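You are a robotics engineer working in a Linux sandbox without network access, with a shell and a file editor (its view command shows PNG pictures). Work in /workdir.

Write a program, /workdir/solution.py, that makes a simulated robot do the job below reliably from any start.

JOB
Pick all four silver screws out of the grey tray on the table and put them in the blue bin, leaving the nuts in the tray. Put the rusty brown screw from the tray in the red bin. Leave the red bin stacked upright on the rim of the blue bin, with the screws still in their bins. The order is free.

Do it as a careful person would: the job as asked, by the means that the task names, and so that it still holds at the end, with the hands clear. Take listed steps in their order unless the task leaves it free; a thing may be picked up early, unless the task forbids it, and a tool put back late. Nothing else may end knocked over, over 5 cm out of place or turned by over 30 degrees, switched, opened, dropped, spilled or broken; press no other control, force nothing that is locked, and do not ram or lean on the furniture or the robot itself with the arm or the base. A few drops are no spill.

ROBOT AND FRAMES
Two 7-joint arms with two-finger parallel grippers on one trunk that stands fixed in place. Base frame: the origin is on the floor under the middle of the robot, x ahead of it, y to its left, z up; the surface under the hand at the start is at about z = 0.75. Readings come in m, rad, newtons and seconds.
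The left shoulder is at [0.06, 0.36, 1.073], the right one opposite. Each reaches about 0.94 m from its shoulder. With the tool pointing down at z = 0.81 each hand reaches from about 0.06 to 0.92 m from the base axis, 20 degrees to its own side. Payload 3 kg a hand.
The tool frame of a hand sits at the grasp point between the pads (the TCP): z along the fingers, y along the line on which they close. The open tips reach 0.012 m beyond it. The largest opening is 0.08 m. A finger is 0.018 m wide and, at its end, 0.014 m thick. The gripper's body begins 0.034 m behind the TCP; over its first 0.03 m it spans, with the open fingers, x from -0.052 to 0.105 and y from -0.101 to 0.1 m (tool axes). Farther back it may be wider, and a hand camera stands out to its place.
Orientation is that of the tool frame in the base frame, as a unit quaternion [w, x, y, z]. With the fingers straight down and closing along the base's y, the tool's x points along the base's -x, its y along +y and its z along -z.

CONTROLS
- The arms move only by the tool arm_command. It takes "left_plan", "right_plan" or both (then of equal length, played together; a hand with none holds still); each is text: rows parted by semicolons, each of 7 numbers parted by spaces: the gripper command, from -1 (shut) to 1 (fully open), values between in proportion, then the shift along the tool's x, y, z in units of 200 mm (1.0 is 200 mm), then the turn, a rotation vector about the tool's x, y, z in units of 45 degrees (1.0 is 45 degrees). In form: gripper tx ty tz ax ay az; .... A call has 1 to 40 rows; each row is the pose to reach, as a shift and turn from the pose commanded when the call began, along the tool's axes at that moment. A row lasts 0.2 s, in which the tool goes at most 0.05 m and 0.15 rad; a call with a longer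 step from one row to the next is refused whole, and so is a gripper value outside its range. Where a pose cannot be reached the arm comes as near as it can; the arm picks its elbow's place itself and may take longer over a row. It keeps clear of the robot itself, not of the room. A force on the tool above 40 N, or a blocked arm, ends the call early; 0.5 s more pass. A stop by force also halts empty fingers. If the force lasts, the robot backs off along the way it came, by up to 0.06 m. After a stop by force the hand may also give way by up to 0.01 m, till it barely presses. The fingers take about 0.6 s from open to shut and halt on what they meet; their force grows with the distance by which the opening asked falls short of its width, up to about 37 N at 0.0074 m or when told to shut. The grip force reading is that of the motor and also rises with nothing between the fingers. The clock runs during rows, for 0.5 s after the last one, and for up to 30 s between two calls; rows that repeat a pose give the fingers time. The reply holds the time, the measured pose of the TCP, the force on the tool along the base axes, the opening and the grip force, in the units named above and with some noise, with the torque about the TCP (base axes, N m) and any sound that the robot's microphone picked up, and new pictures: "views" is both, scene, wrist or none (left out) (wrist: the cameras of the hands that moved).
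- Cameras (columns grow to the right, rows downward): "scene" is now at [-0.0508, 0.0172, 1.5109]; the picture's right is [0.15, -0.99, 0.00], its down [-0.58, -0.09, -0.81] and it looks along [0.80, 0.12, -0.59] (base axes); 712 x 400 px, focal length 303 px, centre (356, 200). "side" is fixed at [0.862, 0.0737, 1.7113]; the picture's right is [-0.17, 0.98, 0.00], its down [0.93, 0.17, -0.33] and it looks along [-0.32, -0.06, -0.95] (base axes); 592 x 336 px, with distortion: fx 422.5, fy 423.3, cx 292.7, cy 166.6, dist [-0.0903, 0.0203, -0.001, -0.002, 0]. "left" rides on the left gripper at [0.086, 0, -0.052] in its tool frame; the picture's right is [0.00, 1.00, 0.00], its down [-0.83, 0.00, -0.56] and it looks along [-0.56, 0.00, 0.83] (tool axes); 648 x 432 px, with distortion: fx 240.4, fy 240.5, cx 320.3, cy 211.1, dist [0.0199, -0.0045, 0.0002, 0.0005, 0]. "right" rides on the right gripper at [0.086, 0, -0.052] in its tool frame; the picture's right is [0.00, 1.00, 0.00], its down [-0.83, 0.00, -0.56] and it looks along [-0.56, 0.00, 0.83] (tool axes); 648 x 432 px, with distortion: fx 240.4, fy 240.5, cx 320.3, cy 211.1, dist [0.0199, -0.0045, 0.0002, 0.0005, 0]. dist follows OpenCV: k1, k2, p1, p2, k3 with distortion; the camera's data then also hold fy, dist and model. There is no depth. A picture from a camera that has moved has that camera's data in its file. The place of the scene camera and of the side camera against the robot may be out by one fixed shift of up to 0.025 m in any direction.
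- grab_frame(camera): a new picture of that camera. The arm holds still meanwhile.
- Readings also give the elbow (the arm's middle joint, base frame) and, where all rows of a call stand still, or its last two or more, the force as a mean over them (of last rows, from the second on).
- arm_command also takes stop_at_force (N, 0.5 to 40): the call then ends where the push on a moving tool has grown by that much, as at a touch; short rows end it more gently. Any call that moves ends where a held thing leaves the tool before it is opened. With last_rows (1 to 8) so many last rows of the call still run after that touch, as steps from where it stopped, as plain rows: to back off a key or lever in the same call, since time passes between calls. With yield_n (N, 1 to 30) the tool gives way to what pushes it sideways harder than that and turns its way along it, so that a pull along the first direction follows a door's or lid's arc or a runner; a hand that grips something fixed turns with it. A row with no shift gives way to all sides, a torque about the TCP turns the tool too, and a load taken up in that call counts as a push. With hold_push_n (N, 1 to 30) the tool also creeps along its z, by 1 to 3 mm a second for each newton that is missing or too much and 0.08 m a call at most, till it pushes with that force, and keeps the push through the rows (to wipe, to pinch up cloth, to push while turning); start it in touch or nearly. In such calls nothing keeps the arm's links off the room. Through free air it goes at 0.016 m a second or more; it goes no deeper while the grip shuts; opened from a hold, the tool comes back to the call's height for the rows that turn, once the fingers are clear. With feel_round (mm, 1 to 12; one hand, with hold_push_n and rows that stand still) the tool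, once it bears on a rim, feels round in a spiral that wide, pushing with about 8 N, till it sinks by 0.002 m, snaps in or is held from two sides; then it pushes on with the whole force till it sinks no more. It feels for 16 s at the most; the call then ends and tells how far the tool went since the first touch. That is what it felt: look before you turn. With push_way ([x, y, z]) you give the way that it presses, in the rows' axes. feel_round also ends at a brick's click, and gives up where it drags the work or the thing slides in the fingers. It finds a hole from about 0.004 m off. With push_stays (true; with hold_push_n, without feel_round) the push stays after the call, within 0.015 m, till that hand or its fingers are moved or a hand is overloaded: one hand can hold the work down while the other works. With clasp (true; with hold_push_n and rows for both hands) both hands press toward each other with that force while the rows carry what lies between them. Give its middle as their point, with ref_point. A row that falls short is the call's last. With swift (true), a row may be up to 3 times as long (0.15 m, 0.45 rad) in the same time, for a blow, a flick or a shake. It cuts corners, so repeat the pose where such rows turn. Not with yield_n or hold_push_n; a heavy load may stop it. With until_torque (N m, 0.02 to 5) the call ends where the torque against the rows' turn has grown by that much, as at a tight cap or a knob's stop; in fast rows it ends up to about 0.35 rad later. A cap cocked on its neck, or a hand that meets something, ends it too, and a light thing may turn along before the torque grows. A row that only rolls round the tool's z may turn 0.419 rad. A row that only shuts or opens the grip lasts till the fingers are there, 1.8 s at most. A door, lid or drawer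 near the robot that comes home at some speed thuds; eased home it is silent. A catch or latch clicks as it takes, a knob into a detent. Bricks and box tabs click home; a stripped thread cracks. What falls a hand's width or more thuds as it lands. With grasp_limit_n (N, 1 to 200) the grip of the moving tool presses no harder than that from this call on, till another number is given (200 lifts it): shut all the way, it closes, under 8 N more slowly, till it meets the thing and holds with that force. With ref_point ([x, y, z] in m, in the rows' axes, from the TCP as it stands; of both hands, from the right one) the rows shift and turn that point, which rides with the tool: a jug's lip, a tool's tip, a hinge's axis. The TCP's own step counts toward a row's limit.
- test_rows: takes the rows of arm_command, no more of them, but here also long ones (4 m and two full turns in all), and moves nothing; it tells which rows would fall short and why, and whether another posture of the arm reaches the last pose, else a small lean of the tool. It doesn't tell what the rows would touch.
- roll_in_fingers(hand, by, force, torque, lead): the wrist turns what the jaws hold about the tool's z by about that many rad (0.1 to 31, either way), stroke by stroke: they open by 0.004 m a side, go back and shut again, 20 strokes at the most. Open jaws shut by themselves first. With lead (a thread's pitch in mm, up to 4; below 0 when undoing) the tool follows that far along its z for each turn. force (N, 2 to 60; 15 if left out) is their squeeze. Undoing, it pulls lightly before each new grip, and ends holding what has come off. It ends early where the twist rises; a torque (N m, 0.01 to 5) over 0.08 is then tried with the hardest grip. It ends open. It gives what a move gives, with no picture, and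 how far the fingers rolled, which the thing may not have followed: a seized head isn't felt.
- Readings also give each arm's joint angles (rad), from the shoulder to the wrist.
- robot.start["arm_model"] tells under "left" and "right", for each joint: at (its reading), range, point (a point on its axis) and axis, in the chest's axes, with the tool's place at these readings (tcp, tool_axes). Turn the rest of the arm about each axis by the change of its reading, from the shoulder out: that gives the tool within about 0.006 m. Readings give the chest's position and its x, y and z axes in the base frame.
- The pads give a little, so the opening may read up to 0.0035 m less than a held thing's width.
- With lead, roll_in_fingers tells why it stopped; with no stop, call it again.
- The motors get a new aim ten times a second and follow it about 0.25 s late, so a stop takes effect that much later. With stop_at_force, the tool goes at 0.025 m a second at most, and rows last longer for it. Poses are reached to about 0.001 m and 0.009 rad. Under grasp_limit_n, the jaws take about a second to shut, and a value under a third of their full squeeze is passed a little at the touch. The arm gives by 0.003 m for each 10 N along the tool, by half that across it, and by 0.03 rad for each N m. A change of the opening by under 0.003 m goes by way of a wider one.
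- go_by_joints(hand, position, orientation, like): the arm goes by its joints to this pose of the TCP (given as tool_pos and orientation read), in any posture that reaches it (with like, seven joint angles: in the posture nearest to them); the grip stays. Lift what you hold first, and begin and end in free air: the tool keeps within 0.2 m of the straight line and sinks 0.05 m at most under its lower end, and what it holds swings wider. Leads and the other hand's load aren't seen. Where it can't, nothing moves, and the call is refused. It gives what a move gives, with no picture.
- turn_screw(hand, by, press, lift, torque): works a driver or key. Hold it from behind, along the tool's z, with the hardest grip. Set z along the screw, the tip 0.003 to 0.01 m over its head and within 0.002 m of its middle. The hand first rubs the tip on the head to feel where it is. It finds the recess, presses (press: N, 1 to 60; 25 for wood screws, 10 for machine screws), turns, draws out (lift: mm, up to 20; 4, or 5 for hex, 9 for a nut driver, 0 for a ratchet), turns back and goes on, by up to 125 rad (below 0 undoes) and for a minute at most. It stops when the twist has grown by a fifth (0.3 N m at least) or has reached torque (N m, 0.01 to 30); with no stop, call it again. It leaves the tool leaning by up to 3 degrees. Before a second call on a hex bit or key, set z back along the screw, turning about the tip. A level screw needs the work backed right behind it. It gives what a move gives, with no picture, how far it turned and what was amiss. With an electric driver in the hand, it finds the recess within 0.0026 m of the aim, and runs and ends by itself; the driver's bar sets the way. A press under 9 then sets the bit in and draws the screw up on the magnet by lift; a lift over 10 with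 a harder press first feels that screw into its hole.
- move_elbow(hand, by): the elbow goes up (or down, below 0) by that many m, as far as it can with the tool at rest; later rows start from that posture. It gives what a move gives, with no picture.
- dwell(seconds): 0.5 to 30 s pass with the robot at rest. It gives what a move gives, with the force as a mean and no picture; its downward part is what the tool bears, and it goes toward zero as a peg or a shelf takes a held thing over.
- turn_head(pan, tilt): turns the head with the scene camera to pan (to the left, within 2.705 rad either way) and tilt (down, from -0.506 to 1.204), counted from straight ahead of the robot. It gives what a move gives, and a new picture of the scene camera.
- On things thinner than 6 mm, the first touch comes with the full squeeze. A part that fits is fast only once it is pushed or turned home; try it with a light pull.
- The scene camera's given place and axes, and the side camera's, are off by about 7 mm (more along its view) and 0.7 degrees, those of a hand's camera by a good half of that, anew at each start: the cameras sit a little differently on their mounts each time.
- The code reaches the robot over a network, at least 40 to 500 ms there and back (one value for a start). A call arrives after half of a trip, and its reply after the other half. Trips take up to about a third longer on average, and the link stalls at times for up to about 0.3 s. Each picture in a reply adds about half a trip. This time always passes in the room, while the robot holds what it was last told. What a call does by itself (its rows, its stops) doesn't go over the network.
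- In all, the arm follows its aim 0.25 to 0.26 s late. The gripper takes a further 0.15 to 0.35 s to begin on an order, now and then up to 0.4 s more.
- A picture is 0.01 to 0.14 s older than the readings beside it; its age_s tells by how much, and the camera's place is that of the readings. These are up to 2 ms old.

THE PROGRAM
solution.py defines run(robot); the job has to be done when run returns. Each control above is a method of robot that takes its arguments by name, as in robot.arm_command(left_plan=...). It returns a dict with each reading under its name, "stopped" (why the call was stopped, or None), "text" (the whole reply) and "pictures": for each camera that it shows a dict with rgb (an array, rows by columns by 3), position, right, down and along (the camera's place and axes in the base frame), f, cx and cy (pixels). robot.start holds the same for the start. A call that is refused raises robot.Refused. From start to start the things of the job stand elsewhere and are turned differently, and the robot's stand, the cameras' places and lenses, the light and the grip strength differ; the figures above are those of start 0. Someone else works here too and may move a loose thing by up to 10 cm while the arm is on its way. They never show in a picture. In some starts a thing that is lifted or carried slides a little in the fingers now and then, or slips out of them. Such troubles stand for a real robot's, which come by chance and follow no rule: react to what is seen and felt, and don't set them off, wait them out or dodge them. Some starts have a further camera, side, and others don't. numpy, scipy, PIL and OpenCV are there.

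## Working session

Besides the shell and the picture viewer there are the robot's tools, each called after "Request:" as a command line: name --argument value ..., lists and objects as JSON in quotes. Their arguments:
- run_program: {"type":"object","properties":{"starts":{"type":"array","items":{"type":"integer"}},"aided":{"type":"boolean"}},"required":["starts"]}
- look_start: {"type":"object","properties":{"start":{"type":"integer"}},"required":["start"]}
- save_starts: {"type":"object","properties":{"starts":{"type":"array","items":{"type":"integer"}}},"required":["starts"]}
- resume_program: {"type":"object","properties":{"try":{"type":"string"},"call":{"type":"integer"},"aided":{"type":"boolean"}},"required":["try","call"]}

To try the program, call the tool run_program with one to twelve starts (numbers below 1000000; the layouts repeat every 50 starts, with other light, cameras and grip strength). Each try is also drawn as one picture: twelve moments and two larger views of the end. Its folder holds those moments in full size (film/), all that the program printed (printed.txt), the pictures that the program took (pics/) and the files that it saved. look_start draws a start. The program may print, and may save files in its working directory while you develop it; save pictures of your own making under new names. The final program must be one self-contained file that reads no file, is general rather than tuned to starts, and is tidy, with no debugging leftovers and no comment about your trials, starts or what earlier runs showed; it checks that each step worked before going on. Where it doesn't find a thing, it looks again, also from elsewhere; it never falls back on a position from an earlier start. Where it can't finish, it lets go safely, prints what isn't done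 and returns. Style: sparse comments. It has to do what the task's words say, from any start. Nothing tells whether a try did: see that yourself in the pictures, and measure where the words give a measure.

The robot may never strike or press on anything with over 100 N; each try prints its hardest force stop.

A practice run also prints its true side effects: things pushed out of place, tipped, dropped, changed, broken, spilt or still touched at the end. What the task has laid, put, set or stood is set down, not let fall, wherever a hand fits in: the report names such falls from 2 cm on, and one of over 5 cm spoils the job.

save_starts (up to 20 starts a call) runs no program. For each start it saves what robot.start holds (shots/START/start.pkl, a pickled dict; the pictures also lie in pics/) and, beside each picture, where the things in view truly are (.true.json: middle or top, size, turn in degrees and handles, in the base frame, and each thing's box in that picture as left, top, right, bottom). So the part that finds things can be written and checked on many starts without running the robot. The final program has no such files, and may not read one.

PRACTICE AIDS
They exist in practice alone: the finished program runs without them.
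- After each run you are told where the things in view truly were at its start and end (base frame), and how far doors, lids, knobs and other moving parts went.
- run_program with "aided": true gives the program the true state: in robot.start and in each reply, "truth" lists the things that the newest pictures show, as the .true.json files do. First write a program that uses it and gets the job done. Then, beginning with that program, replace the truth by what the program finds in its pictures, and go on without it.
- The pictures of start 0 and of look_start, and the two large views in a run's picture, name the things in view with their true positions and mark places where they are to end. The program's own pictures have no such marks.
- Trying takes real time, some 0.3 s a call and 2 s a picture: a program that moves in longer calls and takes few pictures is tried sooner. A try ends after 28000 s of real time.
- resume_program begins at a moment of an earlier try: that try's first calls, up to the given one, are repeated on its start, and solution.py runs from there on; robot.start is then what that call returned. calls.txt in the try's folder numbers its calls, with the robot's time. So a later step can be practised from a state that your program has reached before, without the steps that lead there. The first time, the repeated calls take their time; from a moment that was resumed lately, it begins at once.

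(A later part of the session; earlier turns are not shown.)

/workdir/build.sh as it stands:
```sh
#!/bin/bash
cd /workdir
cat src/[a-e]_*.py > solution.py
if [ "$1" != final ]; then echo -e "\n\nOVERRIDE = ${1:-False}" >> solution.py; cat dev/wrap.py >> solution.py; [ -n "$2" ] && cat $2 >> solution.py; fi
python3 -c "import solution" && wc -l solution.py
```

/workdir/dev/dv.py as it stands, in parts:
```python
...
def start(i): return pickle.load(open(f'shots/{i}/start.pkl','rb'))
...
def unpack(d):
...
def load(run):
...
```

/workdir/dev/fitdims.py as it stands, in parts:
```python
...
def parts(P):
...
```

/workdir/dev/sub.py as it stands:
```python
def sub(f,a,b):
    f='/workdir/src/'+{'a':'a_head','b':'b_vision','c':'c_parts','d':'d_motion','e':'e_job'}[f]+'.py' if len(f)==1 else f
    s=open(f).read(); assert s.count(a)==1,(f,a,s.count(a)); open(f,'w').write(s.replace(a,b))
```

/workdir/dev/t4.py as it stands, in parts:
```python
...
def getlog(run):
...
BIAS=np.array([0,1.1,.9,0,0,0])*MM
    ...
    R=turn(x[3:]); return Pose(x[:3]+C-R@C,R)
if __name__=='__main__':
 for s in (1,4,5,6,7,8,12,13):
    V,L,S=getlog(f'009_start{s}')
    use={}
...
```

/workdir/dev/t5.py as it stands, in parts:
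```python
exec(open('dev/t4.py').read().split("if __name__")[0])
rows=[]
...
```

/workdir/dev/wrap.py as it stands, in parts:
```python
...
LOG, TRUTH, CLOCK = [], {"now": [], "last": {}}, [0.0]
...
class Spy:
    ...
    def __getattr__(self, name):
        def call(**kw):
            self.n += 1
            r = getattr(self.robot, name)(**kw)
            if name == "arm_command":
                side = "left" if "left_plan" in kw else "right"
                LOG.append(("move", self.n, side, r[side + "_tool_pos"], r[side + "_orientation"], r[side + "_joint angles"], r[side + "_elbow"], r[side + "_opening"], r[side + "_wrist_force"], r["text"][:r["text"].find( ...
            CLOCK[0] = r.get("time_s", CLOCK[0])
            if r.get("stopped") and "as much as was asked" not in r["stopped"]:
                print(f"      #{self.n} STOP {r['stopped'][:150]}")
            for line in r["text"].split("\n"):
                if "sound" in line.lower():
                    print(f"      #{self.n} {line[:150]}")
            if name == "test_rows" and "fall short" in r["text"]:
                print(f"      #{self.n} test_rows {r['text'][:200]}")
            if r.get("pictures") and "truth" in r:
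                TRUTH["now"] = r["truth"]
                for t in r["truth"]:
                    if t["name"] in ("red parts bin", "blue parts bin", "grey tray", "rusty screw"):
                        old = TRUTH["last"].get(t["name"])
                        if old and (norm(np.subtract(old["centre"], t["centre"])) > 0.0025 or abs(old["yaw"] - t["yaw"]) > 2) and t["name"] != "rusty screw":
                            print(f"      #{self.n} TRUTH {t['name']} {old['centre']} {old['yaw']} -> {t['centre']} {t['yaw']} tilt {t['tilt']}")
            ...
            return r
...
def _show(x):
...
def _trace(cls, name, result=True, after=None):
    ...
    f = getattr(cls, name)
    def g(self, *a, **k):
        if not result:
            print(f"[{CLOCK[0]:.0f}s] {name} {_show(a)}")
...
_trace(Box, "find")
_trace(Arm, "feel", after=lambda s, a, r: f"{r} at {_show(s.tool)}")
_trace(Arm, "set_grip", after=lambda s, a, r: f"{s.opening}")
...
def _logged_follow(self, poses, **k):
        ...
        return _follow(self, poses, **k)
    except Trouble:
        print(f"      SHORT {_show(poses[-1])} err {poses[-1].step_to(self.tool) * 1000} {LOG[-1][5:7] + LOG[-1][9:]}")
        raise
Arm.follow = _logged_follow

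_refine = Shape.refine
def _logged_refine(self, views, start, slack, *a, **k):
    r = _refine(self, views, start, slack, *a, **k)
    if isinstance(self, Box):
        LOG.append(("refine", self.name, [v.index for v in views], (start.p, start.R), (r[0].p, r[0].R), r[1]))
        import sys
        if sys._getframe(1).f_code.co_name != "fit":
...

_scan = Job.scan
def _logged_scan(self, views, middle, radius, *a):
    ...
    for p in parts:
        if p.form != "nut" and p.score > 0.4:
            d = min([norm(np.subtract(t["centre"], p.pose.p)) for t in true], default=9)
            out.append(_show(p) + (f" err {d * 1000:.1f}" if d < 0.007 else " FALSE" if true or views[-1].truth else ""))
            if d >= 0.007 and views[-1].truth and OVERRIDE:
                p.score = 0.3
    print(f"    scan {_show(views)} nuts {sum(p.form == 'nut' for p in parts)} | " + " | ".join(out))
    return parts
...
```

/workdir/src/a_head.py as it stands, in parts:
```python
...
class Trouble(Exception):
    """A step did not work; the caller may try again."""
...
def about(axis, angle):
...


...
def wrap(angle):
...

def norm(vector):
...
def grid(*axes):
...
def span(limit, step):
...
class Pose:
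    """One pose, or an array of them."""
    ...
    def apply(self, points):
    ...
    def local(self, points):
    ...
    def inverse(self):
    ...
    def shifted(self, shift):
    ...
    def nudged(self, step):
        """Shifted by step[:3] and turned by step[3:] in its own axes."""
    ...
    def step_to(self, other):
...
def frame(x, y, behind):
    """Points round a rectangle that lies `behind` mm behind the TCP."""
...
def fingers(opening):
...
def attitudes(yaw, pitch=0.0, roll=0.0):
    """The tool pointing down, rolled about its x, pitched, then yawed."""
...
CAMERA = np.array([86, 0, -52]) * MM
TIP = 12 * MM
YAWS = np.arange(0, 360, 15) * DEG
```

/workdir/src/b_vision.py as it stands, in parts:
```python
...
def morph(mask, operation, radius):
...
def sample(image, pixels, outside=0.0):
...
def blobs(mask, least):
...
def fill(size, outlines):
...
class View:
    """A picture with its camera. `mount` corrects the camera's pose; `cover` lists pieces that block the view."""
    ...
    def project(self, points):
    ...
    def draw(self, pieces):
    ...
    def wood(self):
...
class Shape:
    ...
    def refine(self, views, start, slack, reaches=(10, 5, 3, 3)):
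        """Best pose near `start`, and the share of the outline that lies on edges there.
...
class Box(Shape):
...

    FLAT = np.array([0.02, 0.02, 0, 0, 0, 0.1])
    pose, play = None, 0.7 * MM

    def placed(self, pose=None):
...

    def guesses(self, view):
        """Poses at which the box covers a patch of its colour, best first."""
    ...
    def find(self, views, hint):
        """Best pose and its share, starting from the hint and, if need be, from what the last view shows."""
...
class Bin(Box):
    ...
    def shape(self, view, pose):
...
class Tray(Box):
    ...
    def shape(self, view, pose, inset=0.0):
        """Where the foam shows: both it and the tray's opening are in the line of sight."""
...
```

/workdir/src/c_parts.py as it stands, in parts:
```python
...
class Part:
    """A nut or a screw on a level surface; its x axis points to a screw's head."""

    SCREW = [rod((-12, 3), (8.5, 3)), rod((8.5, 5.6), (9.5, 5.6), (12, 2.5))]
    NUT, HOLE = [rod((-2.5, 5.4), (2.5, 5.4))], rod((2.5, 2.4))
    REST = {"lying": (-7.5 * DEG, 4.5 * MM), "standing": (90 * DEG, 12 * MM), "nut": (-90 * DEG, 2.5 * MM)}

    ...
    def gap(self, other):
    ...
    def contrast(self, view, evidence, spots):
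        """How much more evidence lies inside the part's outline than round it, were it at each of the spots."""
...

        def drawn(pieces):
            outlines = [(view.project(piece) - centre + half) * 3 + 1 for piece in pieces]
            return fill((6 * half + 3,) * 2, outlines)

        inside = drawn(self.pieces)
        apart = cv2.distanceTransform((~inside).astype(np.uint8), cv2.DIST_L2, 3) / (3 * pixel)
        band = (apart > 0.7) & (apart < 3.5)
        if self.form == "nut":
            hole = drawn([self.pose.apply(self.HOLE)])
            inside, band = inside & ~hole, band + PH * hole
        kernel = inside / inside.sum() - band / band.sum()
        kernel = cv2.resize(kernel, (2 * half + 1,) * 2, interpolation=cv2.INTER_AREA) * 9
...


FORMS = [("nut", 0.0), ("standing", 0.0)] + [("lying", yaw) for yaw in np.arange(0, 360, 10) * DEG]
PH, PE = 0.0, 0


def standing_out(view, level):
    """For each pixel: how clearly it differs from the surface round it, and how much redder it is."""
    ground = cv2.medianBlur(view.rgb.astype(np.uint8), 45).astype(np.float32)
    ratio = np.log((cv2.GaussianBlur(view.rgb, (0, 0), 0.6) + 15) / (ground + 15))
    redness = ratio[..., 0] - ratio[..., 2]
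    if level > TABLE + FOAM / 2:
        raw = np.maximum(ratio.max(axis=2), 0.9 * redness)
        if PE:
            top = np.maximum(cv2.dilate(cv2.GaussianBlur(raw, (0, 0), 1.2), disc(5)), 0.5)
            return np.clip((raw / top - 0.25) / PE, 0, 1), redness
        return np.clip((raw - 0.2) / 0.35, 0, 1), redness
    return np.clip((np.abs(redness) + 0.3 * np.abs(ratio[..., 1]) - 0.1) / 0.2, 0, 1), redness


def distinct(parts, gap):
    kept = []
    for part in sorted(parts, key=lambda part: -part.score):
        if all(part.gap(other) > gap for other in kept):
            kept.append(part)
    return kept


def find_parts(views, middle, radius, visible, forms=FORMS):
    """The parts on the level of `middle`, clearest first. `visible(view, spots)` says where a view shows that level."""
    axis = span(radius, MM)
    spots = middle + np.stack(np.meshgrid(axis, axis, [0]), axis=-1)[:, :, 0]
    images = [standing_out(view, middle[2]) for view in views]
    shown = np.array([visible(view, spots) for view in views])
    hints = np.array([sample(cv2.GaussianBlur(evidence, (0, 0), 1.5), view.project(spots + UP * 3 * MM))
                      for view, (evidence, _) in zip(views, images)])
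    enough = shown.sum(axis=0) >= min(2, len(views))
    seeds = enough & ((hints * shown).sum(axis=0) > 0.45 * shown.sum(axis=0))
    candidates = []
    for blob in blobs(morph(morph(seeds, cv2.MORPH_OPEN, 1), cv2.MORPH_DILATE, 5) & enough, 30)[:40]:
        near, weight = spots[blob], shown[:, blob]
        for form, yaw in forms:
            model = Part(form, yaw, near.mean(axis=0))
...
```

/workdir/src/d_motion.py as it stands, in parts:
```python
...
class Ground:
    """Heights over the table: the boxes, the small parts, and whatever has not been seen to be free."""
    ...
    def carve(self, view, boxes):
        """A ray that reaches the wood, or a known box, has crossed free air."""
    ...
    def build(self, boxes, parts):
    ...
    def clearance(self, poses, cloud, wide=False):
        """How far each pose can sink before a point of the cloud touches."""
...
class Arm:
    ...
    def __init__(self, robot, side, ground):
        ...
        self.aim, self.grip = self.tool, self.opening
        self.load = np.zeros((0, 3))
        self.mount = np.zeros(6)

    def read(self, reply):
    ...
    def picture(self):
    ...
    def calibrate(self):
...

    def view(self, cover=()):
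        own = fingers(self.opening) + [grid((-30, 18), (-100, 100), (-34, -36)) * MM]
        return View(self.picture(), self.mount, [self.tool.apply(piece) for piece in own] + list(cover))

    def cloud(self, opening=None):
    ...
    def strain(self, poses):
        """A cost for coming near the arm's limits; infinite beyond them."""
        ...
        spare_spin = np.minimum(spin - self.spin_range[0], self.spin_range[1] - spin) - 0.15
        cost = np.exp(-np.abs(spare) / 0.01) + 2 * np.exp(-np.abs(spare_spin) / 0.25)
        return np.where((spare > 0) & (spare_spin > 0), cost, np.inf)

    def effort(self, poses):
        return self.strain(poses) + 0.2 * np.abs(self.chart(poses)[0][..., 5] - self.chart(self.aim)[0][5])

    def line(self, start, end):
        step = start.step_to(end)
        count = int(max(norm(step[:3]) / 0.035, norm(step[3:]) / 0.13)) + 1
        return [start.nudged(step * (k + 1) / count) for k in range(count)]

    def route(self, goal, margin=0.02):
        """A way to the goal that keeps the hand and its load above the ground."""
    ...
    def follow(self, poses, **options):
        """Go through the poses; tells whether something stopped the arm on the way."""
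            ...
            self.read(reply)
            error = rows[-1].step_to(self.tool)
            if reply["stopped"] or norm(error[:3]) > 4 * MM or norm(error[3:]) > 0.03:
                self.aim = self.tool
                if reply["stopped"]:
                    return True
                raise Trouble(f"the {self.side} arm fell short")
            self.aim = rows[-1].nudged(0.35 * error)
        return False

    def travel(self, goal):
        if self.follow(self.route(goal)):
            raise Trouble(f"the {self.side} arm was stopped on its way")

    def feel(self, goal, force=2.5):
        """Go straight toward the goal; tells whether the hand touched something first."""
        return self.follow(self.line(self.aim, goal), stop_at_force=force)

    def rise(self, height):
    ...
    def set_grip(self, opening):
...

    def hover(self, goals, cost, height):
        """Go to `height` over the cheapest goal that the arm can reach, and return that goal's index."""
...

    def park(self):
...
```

View /workdir/v/a.png

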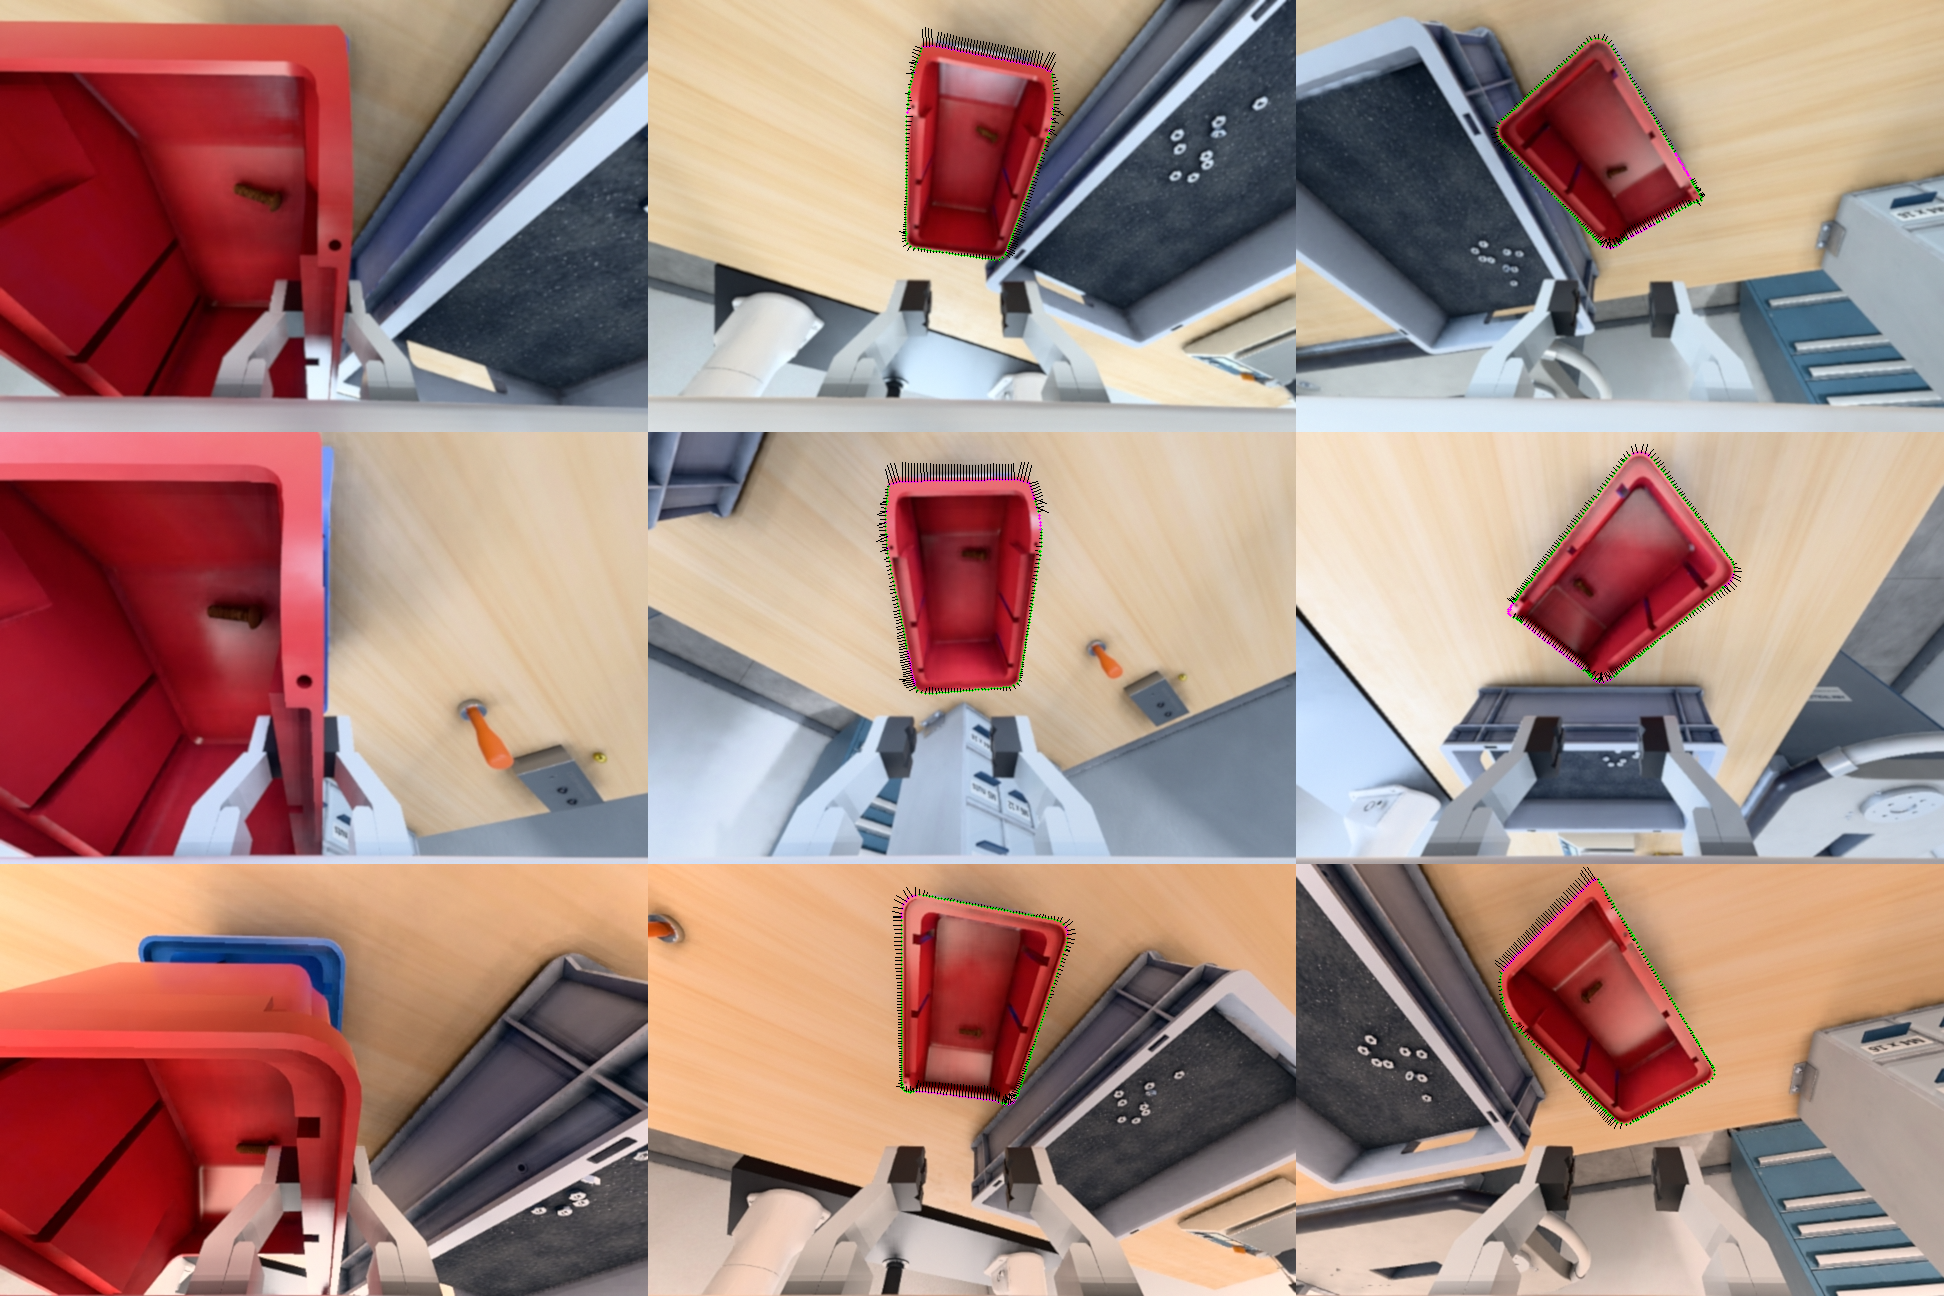

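```bash
cd /workdir && python3 - <<'EOF'
import sys; sys.path.insert(0,'dev')
from sub import sub
s=open('src/c_parts.py').read()
head=s[:s.index('FORMS = ')]
head=head.replace('''    NUT, HOLE = [rod((-2.5, 5.4), (2.5, 5.4))], rod((2.5, 2.4))
''','''    NUT = [rod((-2.5, 5.4), (2.5, 5.4))]
''').replace('''
        def drawn(pieces):
            outlines = [(view.project(piece) - centre + half) * 3 + 1 for piece in pieces]
            return fill((6 * half + 3,) * 2, outlines)

        inside = drawn(self.pieces)
''','''        inside = fill((6 * half + 3,) * 2, [(view.project(piece) - centre + half) * 3 + 1 for piece in self.pieces])
''').replace('''        if self.form == "nut":
            hole = drawn([self.pose.apply(self.HOLE)])
            inside, band = inside & ~hole, band + PH * hole
''','')
tail='''FORMS = [("nut", 0.0), ("standing", 0.0)] + [("lying", yaw) for yaw in np.arange(0, 360, 10) * DEG]


def standing_out(view, on_foam):
    """For each pixel: how clearly it differs from the surface round it, and how much it looks like rust."""
    ground = cv2.medianBlur(view.rgb.astype(np.uint8), 45).astype(np.float32)
    ratio = np.log((cv2.GaussianBlur(view.rgb, (0, 0), 0.6) + 15) / (ground + 15))
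    redness = ratio[..., 0] - ratio[..., 2]
    if on_foam:
        return np.clip((np.maximum(ratio.max(axis=2), 0.8 * redness) - 0.2) / 0.35, 0, 1), redness - 0.55
    return np.clip((np.abs(redness) + 0.3 * np.abs(ratio[..., 1]) - 0.1) / 0.2, 0, 1), redness - 0.1


def distinct(parts, gap):
    kept = []
    for part in sorted(parts, key=lambda part: -part.score):
        if all(part.gap(other) > gap for other in kept):
            kept.append(part)
    return kept


def find_parts(views, masks, middle, radius, forms):
    """The parts on the level of `middle`, clearest first. The masks tell where each view shows that level."""
    axis = span(radius, MM)
    spots = middle + np.stack(np.meshgrid(axis, axis, [0]), axis=-1)[:, :, 0]
    images = [standing_out(view, middle[2] > TABLE + FOAM / 2) for view in views]
    evidence = [image[0] * mask for image, mask in zip(images, masks)]
    shown = np.array([sample(mask, view.project(spots)) > 0.9 for view, mask in zip(views, masks)])
    hints = np.array([sample(cv2.GaussianBlur(image, (0, 0), 1.5), view.project(spots + UP * 3 * MM))
                      for view, image in zip(views, evidence)])
    enough = shown.sum(axis=0) >= min(2, len(views))
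    seeds = enough & ((hints * shown).sum(axis=0) > 0.45 * shown.sum(axis=0))
    candidates = []
    for blob in blobs(morph(morph(seeds, cv2.MORPH_OPEN, 1), cv2.MORPH_DILATE, 5) & enough, 30)[:40]:
        near, weight = spots[blob], shown[:, blob]
        for form, yaw in forms:
            model = Part(form, yaw, near.mean(axis=0))
            scores = np.array([model.contrast(view, image, near) if seen.any() else np.zeros(len(near))
                               for view, image, seen in zip(views, evidence, weight)])
            score = ((scores * weight).sum(axis=0) / weight.sum(axis=0) + np.where(weight, scores, 1).min(axis=0)) / 2
            while score.max() > 0.3:
                best = score.argmax()
                part = Part(form, yaw, near[best], score[best])
                rust = [np.median(sample(image[1], view.project(part.axis))) for view, image in zip(views, images)]
                part.colour = "rusty" if weight[:, best] @ rust > 0 else "silver"
                candidates.append(part)
                score[norm(near - part.spot) < 8 * MM] = 0
    nuts = distinct([part for part in candidates if part.form == "nut" and part.colour == "silver"], 8 * MM)
    screws = distinct([part for part in candidates if part.form != "nut"], 6 * MM)
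    for screw in screws:
        screw.score -= 0.65 * sum(nut.score - 0.3 for nut in nuts if nut.gap(screw) < 6 * MM)
    screws = distinct([screw for screw in screws if screw.score > 0.38], 6 * MM)
    return screws + [nut for nut in nuts if all(nut.gap(screw) > 7 * MM for screw in screws)]
'''
open('src/c_parts.py','w').write(head+tail)

# ---- motion
sub('d','''        self.load = np.zeros((0, 3))
        self.mount = np.zeros(6)
''','''        self.load, self.rest = NOTHING, None
        self.mount = np.zeros(6)
        self.blocked = []
''')
sub('d','''    def view(self, cover=()):
        own = fingers(self.opening) + [grid((-30, 18), (-100, 100), (-34, -36)) * MM]
        return View(self.picture(), self.mount, [self.tool.apply(piece) for piece in own] + list(cover))
''','''    def view(self):
        own = fingers(self.opening) + [grid((-30, 18), (-100, 100), (-34, -36)) * MM, self.load]
        return View(self.picture(), self.mount, [self.tool.apply(piece) for piece in own if len(piece)])
''')
sub('d','''        cost = np.exp(-np.abs(spare) / 0.01) + 2 * np.exp(-np.abs(spare_spin) / 0.25)
''','''        cost = np.exp(-np.abs(spare) / 0.01) + 2 * np.exp(-np.abs(spare_spin) / 0.25)
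        for pose in self.blocked:
            cost = cost + 5 * np.exp(-(norm(poses.p - pose.p) / 0.05) ** 2 - 5 * (3 - (poses.R * pose.R).sum((-1, -2))))
''')
sub('d','''    def line(self, start, end):
        step = start.step_to(end)
        count = int(max(norm(step[:3]) / 0.035, norm(step[3:]) / 0.13)) + 1
''','''    def line(self, start, end, pace=0.035):
        step = start.step_to(end)
        count = int(max(norm(step[:3]), norm(step[3:]) * 0.27) / pace) + 1
''')
sub('d','''            error = rows[-1].step_to(self.tool)
            if reply["stopped"] or norm(error[:3]) > 4 * MM or norm(error[3:]) > 0.03:
                self.aim = self.tool
                if reply["stopped"]:
                    return True
                raise Trouble(f"the {self.side} arm fell short")
            self.aim = rows[-1].nudged(0.35 * error)
        return False

    def travel(self, goal):
        if self.follow(self.route(goal)):
            raise Trouble(f"the {self.side} arm was stopped on its way")

    def feel(self, goal, force=2.5):
        """Go straight toward the goal; tells whether the hand touched something first."""
        return self.follow(self.line(self.aim, goal), stop_at_force=force)
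''','''            error, way = rows[-1].step_to(self.tool), norm(rows[-1].p - self.aim.p)
            short = norm(error[:3]) > 5 * MM + 0.015 * way or norm(error[3:]) > 0.04
            self.aim = self.tool if short or reply["stopped"] else rows[-1].nudged(error * (way + 0.07) / (way + 0.2))
            if "as much as was asked" in (reply["stopped"] or ""):
                return True
            if self.rest and self.opening < 2.5 * MM:
                raise Trouble("the load slipped out of the fingers")
            if short or reply["stopped"]:
                self.blocked.append(poses[-1])
                raise Trouble(f"the {self.side} arm did not get to its goal")
        return False

    def travel(self, goal):
        self.follow(self.route(goal))

    def feel(self, goal, force=2.5):
        """Go straight toward the goal, slowly at the end; tells whether the hand touched something first."""
        way = goal.p - self.aim.p
        near = goal.shifted(-way * 0.012 / norm(way)) if norm(way) > 0.012 else self.aim
        return self.follow(self.line(self.aim, near) + self.line(near, goal, 1.5 * MM), stop_at_force=force)
''')
sub('d','''    def hover(self''','''    def release(self, opening, height):
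        self.load, self.rest = NOTHING, None
        self.set_grip(opening)
        self.rise(height)

    def hover(self''')
sub('a','''TIP = 12 * MM
''','''TIP = 12 * MM
NOTHING = np.zeros((0, 3))
''')
sub('b','''    FLAT = np.array([0.02, 0.02, 0, 0, 0, 0.1])
''','''    FLAT, FREE = np.array([0.02, 0.02, 0, 0, 0, 0.1]), np.repeat([0.02, 0.1], 3)
''')
EOF
cat > src/e_job.py <<'EOF'


# ---------------------------------------------------------------- choosing poses

RELEASE, BIN_OPENING = 22 * MM, 32 * MM


def leaning(R):
    return np.arccos(np.clip(-R[..., 2, 2], -1, 1))


def vantages(arm, target, distance, unlike, slant):
    """Poses from which the hand's camera sees the target, past its load and from another side than `unlike` did."""
    yaw, pitch, angle, far = grid(YAWS, np.arange(-30, 16, 15) * DEG, np.array([12, 22, 32]) * DEG,
                                  distance * np.array([1, 1.2, 1.45, 1.75, 2.1])).T
    R = attitudes(yaw, pitch)
    aside = np.clip(12 * arm.load[:, 1].mean(), -0.55, 0.55) if len(arm.load) else 0.0
    ray = (R @ about(Y, -angle) @ about(X, aside))[..., 2]
    poses = Pose(target - ray * far[:, None] - R @ CAMERA, R)
    cost = 5 * np.log(far / distance) + ((angle - pitch - slant) / (15 * DEG)) ** 2
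    cost += np.abs(pitch) * (1.5 + 10 * abs(aside))
    for view in unlike:
        earlier = (target - view.pose.p) / norm(target - view.pose.p)
        cost += 5 * np.maximum(1 - norm(ray - earlier) / 0.7, 0)
    cost[arm.ground.clearance(poses, arm.cloud(), wide=True) < 0.015] = np.inf
    return poses, cost + arm.effort(poses)


class Hold:
    """A way to take a screw: the jaws' turns against it, their opening, the place along it, the widest it can be."""

    def __init__(self, turns, opening, along, widest, cost):
        self.turns, self.cost = np.array(turns) * DEG, cost
        self.opening, self.along, self.widest = opening * MM, along * MM, widest * MM

    def poses(self, arm, screw):
        pitches = np.array([0, 6, 12, 17, 22, 28, -6, -12, -17, -22, -28]) * DEG
        R = attitudes(*grid(screw.yaw + self.turns, pitches, span(15 * DEG, 1.5 * DEG)).T)
        spot = screw.pose.apply(X * self.along)
        low_side = np.clip(-R[:, 2, 0] * 25, -6, 6) * MM
        poses = Pose(spot - R[..., 2] * TIP - R[..., 0] * low_side[:, None], R)
        tips = np.vstack(fingers(self.opening))
        air = 9 * MM if screw.form == "standing" else 0
        poses.p[:, 2] += screw.spot[2] + air - poses.apply(tips)[..., 2].min(axis=1)
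        bite = TIP - ((spot - poses.p) * R[..., 2]).sum(axis=1)
        cost = self.cost + 4 * np.exp(-bite / (1.5 * MM)) + (leaning(R) / (20 * DEG)) ** 2 + arm.effort(poses)
        cost[bite < -0.5 * MM] = np.inf
        able = np.isfinite(cost)
        swept = np.vstack([tips] + fingers(max(self.opening - 0.016, 0)) + [HAND + UP * 1.5 * MM])
        cost[able] += np.where(arm.ground.clearance(poses[able], swept) > -0.3 * MM, 0, np.inf)
        return poses, cost


HOLDS = {"standing": [Hold(range(0, 360, 15), 22, -8, 8, 0)],
         "lying": [Hold([0, 180], 16, -2, 7.5, 0), Hold([0, 180], 17, 9, 13, 1), Hold([0, 180], 13, -8, 7.5, 2),
                   Hold([20, -20, 160, 200], 22, 0, 13, 2), Hold([90, 270], 35, 0, 27, 3)]}


def releases(arm, bin, load):
    """Poses that bring the load as near the bin's floor as the hand can go."""
    R = bin.pose.R @ attitudes(*grid(YAWS, span(30 * DEG, 10 * DEG), span(24 * DEG, 8 * DEG)).T)
    spots = bin.pose.apply(grid([-30, -5, 20, 28, 36], [-8, 0, 8], [0]) * MM + UP * 0.03)
    R, spots = np.repeat(R, len(spots), axis=0), np.tile(spots, (len(R), 1))
    poses = Pose(spots - R[..., 2] * TIP, R)
    poses = poses[np.isfinite(arm.strain(poses))]
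    poses.p[:, 2] -= arm.ground.clearance(poses, np.vstack([HAND, load] + fingers(RELEASE))) - 2.5 * MM
    fall = poses.apply(load)[..., 2].min(axis=1, initial=np.inf) - bin.pose.p[2] - BIN_FLOOR
    cost = np.maximum(fall - 0.012, 0) / 0.004 + (leaning(poses.R) / (20 * DEG)) ** 2 + arm.effort(poses)
    return poses, np.where(fall < 0.042, cost, np.inf)


def bin_grips():
    """Tool poses, in a bin's frame, that pinch a side wall at its middle rib."""
    side, yaw, pitch = grid([1, -1], [0, np.pi], span(28 * DEG, 4 * DEG)).T
    return Pose(np.column_stack([side * 0 - 12, side * 43.2, 51 + 8 * np.abs(pitch)]) * MM, attitudes(yaw, pitch))


def seat(blue, side, outward=0.0, height=BIN_LEDGE, roll=0.0):
    """The red bin over the blue one, rolled about its feet on the gripped side."""
    feet = np.multiply.outer(side, Y * BIN_FOOT)
    R = about(X, -side * roll)
    shift = np.multiply.outer(side, Y * outward) + [0.5 * MM, 0, height]
    return blue.pose @ Pose(feet - (R @ feet[..., None])[..., 0] + shift, R)


# ---------------------------------------------------------------- the job

class Job:
    def __init__(self, robot):
        self.robot, self.ground = robot, Ground()
        self.arms = [Arm(robot, side, self.ground) for side in ("left", "right")]
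        self.tray, self.red, self.blue = Tray(), Bin("red"), Bin("blue")
        self.bins = {"silver": self.blue, "rusty": self.red}
        self.missing = {"silver": 4, "rusty": 1}
        self.stacked = False
        self.parts, self.strays, self.misses = [], [], []

    # ------------------------------------------------------------ looking

    def boxes(self):
        return [box for box in (self.tray, self.red, self.blue) if box.pose]

    def update(self, without=None):
        self.ground.build(self.boxes(), [part for part in self.parts if part is not without])

    def nearest_arm(self, point):
        return min(self.arms, key=lambda arm: norm(point - arm.shoulder))

    def other(self, arm):
        return self.arms[arm is self.arms[0]]

    def look(self, arm, target, distance, unlike=(), slant=24 * DEG):
        self.other(arm).park()
        arm.hover(*vantages(arm, target, distance, unlike, slant), 0.0)
        view = arm.view()
        self.ground.carve(view, self.boxes())
        self.update()
        return view

    def look_twice(self, arm, target, distance, slant=24 * DEG):
        first = self.look(arm, target, distance, (), slant)
        return [first, self.look(arm, target, distance, [first], slant)]

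    def hints(self, box):
        """Where the box may be: where it was, where the head sees it, where a hand sees it."""
        if box.pose:
            yield box.pose
            box.pose = None
        for arm in self.arms:
            arm.park()
        for pan in (0.15, 0.7, -0.5):
            yield from box.guesses(View(self.robot.turn_head(pan=pan, tilt=0.85)["pictures"]["scene"]))[:1]
        for spot in grid([0.4, 0.7], [0.4, 0.1, -0.3], [TABLE]):
            yield from box.guesses(self.look(self.nearest_arm(spot), spot, 0.38))[:2]

    def locate(self, box, arm=None, looks=2):
        """Measure the box's pose with a hand's camera; returns the views."""
        for pose in self.hints(box):
            for _ in range(2):
                views = []
                while len(views) < looks:
                    middle = pose.apply(UP * box.patch_level)
                    views.append(self.look(arm or self.nearest_arm(middle), middle, box.distance, views))
                    pose, share = box.find(views, pose)
                    if share < 0.6:
                        break
                else:
                    box.pose = pose
                    self.update()
                    return views
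                pose, share = box.find(views[-1:], pose)
                if share < 0.4:
                    break
        raise Trouble(f"the {box.name} was not found")

    def confirm(self, arm, bin, goal):
        """A last look from just above a bin; returns the goal, moved along with the bin."""
        in_bin = bin.pose.inverse() @ goal
        pose, share = bin.refine([arm.view()], bin.pose, bin.FLAT, (5, 3))
        if share < 0.6 or norm(pose.p - bin.pose.p) > 6 * MM:
            raise Trouble(f"the {bin.name} has moved")
        return pose @ in_bin

    def scan(self, views, middle, radius, forms=FORMS):
        if middle[2] > TABLE + FOAM / 2:
            masks = [self.tray.shape(view, self.tray.pose, 3 * MM) for view in views]
        else:
            boxes = [piece for box in self.boxes() for piece in box.placed()]
            masks = [morph(view.wood(), cv2.MORPH_CLOSE, 12) & ~morph(view.draw(boxes), cv2.MORPH_DILATE, 3)
                     for view in views]
        return find_parts(views, [mask & ~view.covered for mask, view in zip(masks, views)], middle, radius, forms)

    def survey(self):
        views = self.locate(self.tray, looks=3)
        self.parts = self.scan(views, np.append(self.tray.pose.p[:2], TABLE + FOAM), 0.22)
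        for spot in self.strays:
            found = self.scan(self.look_twice(self.nearest_arm(spot), spot, 0.2), spot, 0.15)
            self.parts = distinct(self.parts + found, 5 * MM)
        self.update()

    def missed(self, screw):
        """The holds that have failed at this screw's place."""
        return [hold for spot, hold in self.misses if norm(spot - screw.spot) < 8 * MM]

    def screws(self, colour):
        screws = [part for part in self.parts if part.form != "nut" and part.colour == colour]
        return sorted(screws, key=lambda screw: 0.06 * len(self.missed(screw)) - screw.score)

    # ------------------------------------------------------------ screws

    def plan_pick(self, screw):
        """The arm and hold for a screw; an arm that also reaches the bin is preferred."""
        self.update(without=screw)
        options = []
        for arm in self.arms:
            cost, hold = min(((hold.poses(arm, screw)[1].min() + 1.5 * self.missed(screw).count(hold), hold)
                              for hold in HOLDS[screw.form]), key=lambda option: option[0])
            if np.isfinite(cost):
                cost += min(releases(arm, self.bins[screw.colour], UP[None] * TIP)[1].min(initial=np.inf), 14)
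                options.append((cost, arm, hold))
        self.update()
        if not options:
            self.give_up(screw, None, "no hand can take hold of the screw")
        return min(options, key=lambda option: option[0])[1:]

    def give_up(self, screw, hold, reason):
        self.parts = [part for part in self.parts if part is not screw]
        self.misses.append((screw.spot, hold))
        raise Trouble(reason)

    def examine(self, screw):
        """The screw as two close views show it."""
        arm = self.plan_pick(screw)[0]
        seen = self.scan(self.look_twice(arm, screw.spot, 0.15), screw.spot, 0.06)
        self.parts = [part for part in self.parts if norm(part.spot - screw.spot) > 0.045]
        self.parts = distinct(self.parts + [part for part in seen if norm(part.spot - screw.spot) < 0.05], 5 * MM)
        for part in self.screws(screw.colour):
            if part.gap(screw) < 5 * MM and part.score > 0.42:
                return part
        self.give_up(screw, None, "no screw lies where one was seen")

    def pick(self, screw):
        screw = self.examine(screw)
        arm, hold = self.plan_pick(screw)
        self.other(arm).park()
        self.update(without=screw)
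        poses, cost = hold.poses(arm, screw)
        self.update()
        arm.grip = hold.opening
        goal = poses[arm.hover(poses, cost, 0.045)]
        close = self.scan([arm.view()], screw.spot, 0.03, [(screw.form, screw.yaw)])
        close = next((part for part in close if norm(part.spot - screw.spot) < 5 * MM), None)
        if close is None:
            self.give_up(screw, hold, "the screw has moved")
        goal = goal.shifted(close.spot - screw.spot)
        arm.follow(arm.line(arm.aim, goal.shifted(UP * 0.03)))
        touched = arm.feel(goal if screw.form == "standing" else goal.shifted(-UP * 3 * MM))
        if not touched or arm.tool.p[2] < goal.p[2] + 3 * MM:
            arm.set_grip(0)
        if not 2.5 * MM < arm.opening < hold.widest:
            arm.release(hold.opening, 0.04)
            self.give_up(screw, hold, "the fingers did not close on a screw")
        self.parts.remove(screw)
        self.misses.append((screw.spot, hold))
        self.update()
        arm.load = (arm.tool.inverse() @ close.pose).apply(np.vstack(Part.SCREW)[::2])
        arm.rest = arm.tool.shifted(-close.spot)
        arm.rise(0.03)
        return arm

    def deposit(self, arm, bin):
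        self.locate(bin, arm, looks=1)
        poses, cost = releases(arm, bin, arm.load)
        goal = self.confirm(arm, bin, poses[arm.hover(poses, cost, 0.085)])
        arm.follow(arm.line(arm.aim, goal.shifted(UP * 0.06)))
        arm.feel(goal, 3)
        if arm.tool.apply(arm.load)[:, 2].min() > bin.pose.p[2] + BIN_FLOOR + 0.044:
            arm.blocked.append(goal)
            raise Trouble(f"the hand met something over the {bin.name}")
        if arm.opening < 2.5 * MM:
            raise Trouble("the screw slipped out of the fingers")
        arm.release(RELEASE, 0.07)

    def set_down(self, arm):
        """Put the load on the bare table: a screw where both arms reach it, the red bin turned like the blue one."""
        bulky = np.ptp(arm.load) > 0.1
        middle = np.array([0.42, 0.15 * arm.sign * bulky, TABLE])
        self.look(arm, middle, 0.3)
        room = cv2.distanceTransform((self.ground.tight < TABLE + MM).astype(np.uint8), cv2.DIST_L2, 3) * Ground.CELL
        x, y, yaw = grid(np.arange(0.28, 0.7, 0.03), span(0.48, 0.03), YAWS).T
        places = Pose(np.column_stack([x, y, np.full(len(x), TABLE)]), about(UP, yaw))
        poses = places @ arm.rest
        free = sample(room, ((places.p[:, :2] - Ground.CORNER) / Ground.CELL)[:, ::-1])
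        cost = arm.effort(poses) + 40 * np.maximum(0.14 - free, 0) + 8 * norm(places.p - middle)
        if bulky and self.blue.pose:
            cost += norm(places.R[..., 0] - self.blue.pose.R[:, 0])
        able = np.isfinite(cost) & (free > 0.04)
        able[able] = self.ground.clearance(poses[able], arm.cloud(BIN_OPENING), wide=True) > -3 * MM
        best = arm.hover(poses, np.where(able, cost, np.inf), 0.03)
        if not arm.feel(poses[best].shifted(-UP * 0.012)) or arm.tool.p[2] > poses.p[best, 2] + 0.02:
            raise Trouble("the table was not felt under the load")
        if bulky:
            self.red.pose = places[best]
            self.update()
        else:
            self.strays.append(places.p[best])
        arm.release(BIN_OPENING if bulky else RELEASE, 0.06)

    def bring(self, colour):
        if not self.screws(colour):
            self.survey()
        if not self.screws(colour):
            raise Trouble(f"no {colour} screw is in sight")
        bin = self.bins[colour]
        if not bin.pose:
            self.locate(bin)
        arm = self.pick(self.screws(colour)[0])
        for _ in range(3):
            if arm.opening < 2.5 * MM or bin.pose and not np.isfinite(releases(arm, bin, arm.load)[1]).any():
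                break
            if self.attempt(self.deposit, arm, bin):
                self.missing[colour] -= 1
                break

    # ------------------------------------------------------------ stacking

    def plan_grip(self):
        """The arm and the costs of the grips; a grip that only serves to turn the bin round costs more."""
        grips, options = bin_grips(), []
        sides = np.sign(grips.p[:, 1])
        cloud = np.vstack([HAND] + fingers(BIN_OPENING))
        stages = [self.red.pose @ grips, seat(self.blue, sides, -3 * MM, BIN_LEDGE, 5 * DEG) @ grips,
                  seat(self.blue, sides, 5 * MM) @ grips]
        barred = [np.where(self.ground.clearance(poses, cloud) < MM, np.inf, 0) for poses in stages]
        for arm in self.arms:
            take, tilted, level = (arm.strain(poses) + bar for poses, bar in zip(stages, barred))
            cost = (leaning(grips.R) / (12 * DEG)) ** 2 + take + np.minimum(tilted + level, 12)
            options.append((cost.min(), arm, cost, np.isfinite(tilted + level)))
        return min(options, key=lambda option: option[0])[1:]

    def take_red(self, arm, cost):
        self.other(arm).park()
        arm.grip = BIN_OPENING
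        best = arm.hover(self.red.pose @ bin_grips(), cost, 0.075)
        grip = bin_grips()[best]
        goal = self.confirm(arm, self.red, self.red.pose @ grip)
        arm.follow(arm.line(arm.aim, goal.shifted(UP * 0.045)))
        if not arm.feel(goal, 3):
            arm.set_grip(0)
        if not 4 * MM < arm.opening < 14 * MM:
            arm.blocked.append(goal)
            arm.release(BIN_OPENING, 0.05)
            raise Trouble("the fingers did not close on the red bin's wall")
        arm.rest = self.red.pose.inverse() @ goal @ goal.inverse() @ self.red.pose @ grip
        arm.load = grip.local(np.vstack([grid(span(85, 8.5), span(51, 8.5), [0]) * MM,
                                         frame((-85, 85), (-51, 51), -75)]))
        self.red.pose = None
        self.update()
        arm.rise(0.03)
        return best

    def place_red(self, arm):
        """Stand the near feet on the blue bin's ledge, hold them against its wall and lower the far ones."""
        self.locate(self.blue, arm, looks=1)
        grip = arm.rest
        side = np.sign(grip.p[1])

        def tool(*args):
            return seat(self.blue, side, *args) @ grip

        def feet():
            return arm.tool.apply(grip.local(Y * side * BIN_FOOT))[2] - TABLE

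        arm.hover(tool(-3 * MM, BIN_LEDGE, 5 * DEG)[None], [0], 0.025)
        touched, ledge = arm.feel(tool(-3 * MM, BIN_LEDGE - 5 * MM, 5 * DEG), 2), feet()
        if touched and abs(ledge - BIN_LEDGE) < 3 * MM:
            arm.follow([tool(-3 * MM, ledge + 2 * MM, 5 * DEG)])
            arm.feel(tool(2.5 * MM, ledge + 2 * MM, 5 * DEG), 6)
            arm.feel(tool(4 * MM, ledge + 2 * MM, 0), 4)
            if arm.feel(tool(4.5 * MM, ledge - 3 * MM, 0), 2) and feet() < ledge + 1.8 * MM:
                self.blue.pose = self.blue.pose.nudged([0, side * 3 * MM, 0, 0, 0, 0])
                self.red.pose = seat(self.blue, side)
                self.update()
                arm.release(BIN_OPENING, 0.06)
                return
        arm.rise(0.025)
        raise Trouble("the red bin's feet did not sink into the blue bin's rim")

    def check_stack(self):
        middle = self.red.pose.apply(UP * 0.02)
        views = self.look_twice(self.nearest_arm(middle), middle, 0.22, 48 * DEG)
        pose, share = self.red.refine(views, self.red.pose, Bin.FREE, (16, 10, 5, 3, 3))
        if share < 0.6:
            self.red.pose = None
            raise Trouble("the red bin is not on the blue one")
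        for view in views:
            view.covered |= morph(view.draw(self.red.placed(pose)), cv2.MORPH_DILATE, 4)
        self.red.pose = pose
        self.blue.pose, share = self.blue.refine(views, self.blue.pose, Bin.FLAT)
        self.update()
        error = np.abs(seat(self.blue, 1).step_to(pose))
        if share < 0.5 or (error > [7 * MM, 5 * MM, 3.5 * MM, 2.5 * DEG, 3 * DEG, 4 * DEG]).any():
            raise Trouble("the red bin sits askew on the blue one")
        self.stacked = True

    def stack(self):
        if not self.red.pose or self.red.pose.p[2] < TABLE + 0.02:
            self.locate(self.blue)
            self.locate(self.red)
        arm, cost, reaches = self.plan_grip()
        if reaches[self.take_red(arm, cost)]:
            if self.attempt(self.place_red, arm) or arm.opening > 2.5 * MM and self.attempt(self.place_red, arm):
                self.check_stack()

    # ------------------------------------------------------------ all of it

    def attempt(self, step, *args):
        try:
            step(*args)
            return True
        except (Trouble, self.robot.Refused) as trouble:
            print(trouble)
            return False

    def empty_hands(self):
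        for arm in self.arms:
            if arm.rest and arm.opening < 2.5 * MM:
                if np.ptp(arm.load) < 0.1:
                    self.strays.append(np.append(arm.tool.p[:2], TABLE))
                arm.load, arm.rest = NOTHING, None
                self.parts = []
            if arm.rest:
                self.set_down(arm)

    def persist(self, step, done, tries):
        for _ in range(tries):
            if self.attempt(self.empty_hands) and not done():
                self.attempt(step)

    def prepare(self):
        for arm in self.arms:
            arm.calibrate()
        for bin in self.bins.values():
            self.locate(bin)

    def do(self):
        self.attempt(self.prepare)
        for colour, tries in (("silver", 14), ("rusty", 6)):
            self.persist(lambda: self.bring(colour), lambda: not self.missing[colour], tries)
        self.persist(self.stack, lambda: self.stacked, 6)
        self.attempt(self.empty_hands)
        for arm in self.arms:
            self.attempt(arm.park)
        for colour, count in self.missing.items():
            if count:
                print(f"Not done: {count} {colour} screw(s) not put in the {self.bins[colour].name}.")
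        if not self.stacked:
            print("Not done: the red bin is not stacked on the blue bin.")


def run(robot):
    Job(robot).do()
EOF
python3 - <<'EOF'
import sys; sys.path.insert(0,'/workdir/dev')
from sub import sub
sub('e','arm.rest = self.red.pose.inverse() @ goal @ goal.inverse() @ self.red.pose @ grip','arm.rest = grip')
w='/workdir/dev/wrap.py'
sub(w,'''r["text"][:r["text"].find("time_s")]))''','''r["text"][:r["text"].find("time_s")], kw[side + "_plan"].split(";")[-1], r["stopped"]))''')
sub(w,'''    except Trouble:
        print(f"      SHORT {_show(poses[-1])} err {poses[-1].step_to(self.tool) * 1000} {LOG[-1][5:7] + LOG[-1][9:]}")
        raise
''','''    except Trouble:
        print(f"      SHORT {_show(poses[-1])} err {poses[-1].step_to(self.tool) * 1000} {LOG[-1][5:7] + LOG[-1][9:10]}")
        raise
    finally:
        LOG.append(("goal", self.side, poses[-1].p, poses[-1].R))
        if len(self.load) > 200 and "stop_at_force" in k:
            for t in self.robot.grab_frame(camera="scene").get("truth", []):
                if t["name"].endswith("parts bin"):
                    print("        ", t["name"][:4], t["centre"], t["yaw"], t["tilt"], end="")
            print()
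''')
sub(w,'''    def g(self, *a, **k):
        if not result:''','''    def g(self, *a, **k):
        if not result and name != "locate":''')
sub(w,'''        if p.form != "nut" and p.score > 0.4:''','''        if p.form != "nut":''')
sub(w,'''            if d >= 0.007 and views[-1].truth and OVERRIDE:
                p.score = 0.3
''','')
sub(w,'''_scan = Job.scan''','''_check = Job.check_stack
def _logged_check(self):
    try:
        _check(self)
    finally:
        if self.red.pose:
            print("check", (seat(self.blue, 1).step_to(self.red.pose) / np.repeat([MM, DEG], 3)).round(1), TRUTH["last"].get("red parts bin", {}).get("tilt"))
Job.check_stack = _logged_check

_scan = Job.scan''')
sub(w,'''{_show(s.tool)}")''','''{_show(s.tool)} F {[e for e in LOG if e[0] == 'move'][-1][8]}")''')
EOF
./build.sh False
cat > dev/t6.py <<'EOF'
exec(open('dev/t4.py').read().split("if __name__")[0])
for s in map(int,sys.argv[1:]):
    V,L,S=getlog(f'009_start{s}')
    sc=[e for e in L if e[0]=='scan']; out=[]
    sc=[e for e in sc if len(e[1])==3][:3]+[e for e in sc if len(e[1])==2][:6]+[e for e in sc if len(e[1])==1][:6]+[e for e in sc if e[2][2]<.8][:3]
    for e in sc:
        vs=[unpack(V[i]) for i in e[1]]
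        for v in vs: v.pose=v.pose.nudged(BIAS)
        J=Job.__new__(Job); J.tray,J.red,J.blue=Tray(),Bin('red'),Bin('blue')
        for b,p in zip((J.tray,J.red,J.blue),e[5]): b.pose=Pose(*p) if p else None
        true=[t for v in vs for t in v.truth if 'screw' in t['name']]
        P=J.scan(vs,e[2],e[3],*e[4])
        for p in P:
            d,t=min([(norm(np.subtract(t['centre'],p.pose.p)),t['name']) for t in true],default=(9,''))
            if p.form!='nut': out.append((len(vs),d<.004,p.score,d,(t[0]=='r')==(p.colour=='rusty')))
            elif d<.016: print('nut at screw',d,p.score)
    for n in (3,2,1): print(s,n,'true',np.round(sorted(o[2] for o in out if o[0]==n and o[1])[:3],2),sum(o[0]==n and o[1] for o in out),'err',round(1000*max(o[3] for o in out if o[0]==n and o[1]),1),'false',np.round([o[2] for o in out if o[0]==n and not o[1]],2),all(o[4] for o in out if o[1]))
EOF
python3 dev/t6.py 1 2 4 5 6 > /tmp/a & python3 dev/t6.py 7 8 12 13 > /tmp/b; wait; cat /tmp/a /tmp/b
```

```text
1350 solution.py
1 3 true [0.45 0.53 0.55] 5 err 1.1 false [] True
1 2 true [0.57 0.57 0.59] 8 err 1.5 false [] True
1 1 true [0.79 0.86 0.87] 5 err 2.1 false [0.45 0.42] True
2 3 true [0.55 0.55 0.56] 8 err 2.3 false [] True
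2 2 true [0.5  0.53 0.55] 9 err 1.2 false [] True
2 1 true [0.66 0.69 0.77] 6 err 2.3 false [] True
4 3 true [0.55 0.56 0.57] 6 err 1.6 false [] True
4 2 true [0.44 0.44 0.46] 11 err 1.6 false [] True
4 1 true [0.65 0.65 0.75] 7 err 1.8 false [] True
5 3 true [0.51 0.54 0.55] 5 err 0.8 false [] True
5 2 true [0.45 0.55 0.58] 8 err 1.1 false [] True
5 1 true [0.73 0.76 0.89] 5 err 1.9 false [] True
6 3 true [0.54 0.54 0.55] 9 err 1.6 false [] True
6 2 true [0.54 0.55 0.56] 10 err 1.2 false [] True
6 1 true [0.72 0.77 0.91] 3 err 2.9 false [0.42] True
7 3 true [0.44 0.5  0.51] 5 err 0.6 false [] True
7 2 true [0.54 0.55 0.57] 9 err 2.3 false [] True
7 1 true [0.76 0.79 0.9 ] 5 err 2.2 false [0.43] True
8 3 true [0.4  0.46 0.49] 10 err 2.2 false [] True
8 2 true [0.41 0.41 0.46] 11 err 1.5 false [] True
8 1 true [0.58 0.58 0.62] 7 err 3.0 false [0.38] True
12 3 true [0.59 0.59 0.61] 5 err 1.5 false [] True
12 2 true [0.56 0.57 0.58] 8 err 1.9 false [] True
12 1 true [0.72 0.73 0.87] 5 err 2.3 false [] True
13 3 true [0.53 0.54 0.55] 5 err 2.4 false [0.4] True
13 2 true [0.54 0.54 0.57] 8 err 1.0 false [0.39] True
13 1 true [0.79 0.84 0.86] 5 err 1.0 false [0.39 0.44] True
```

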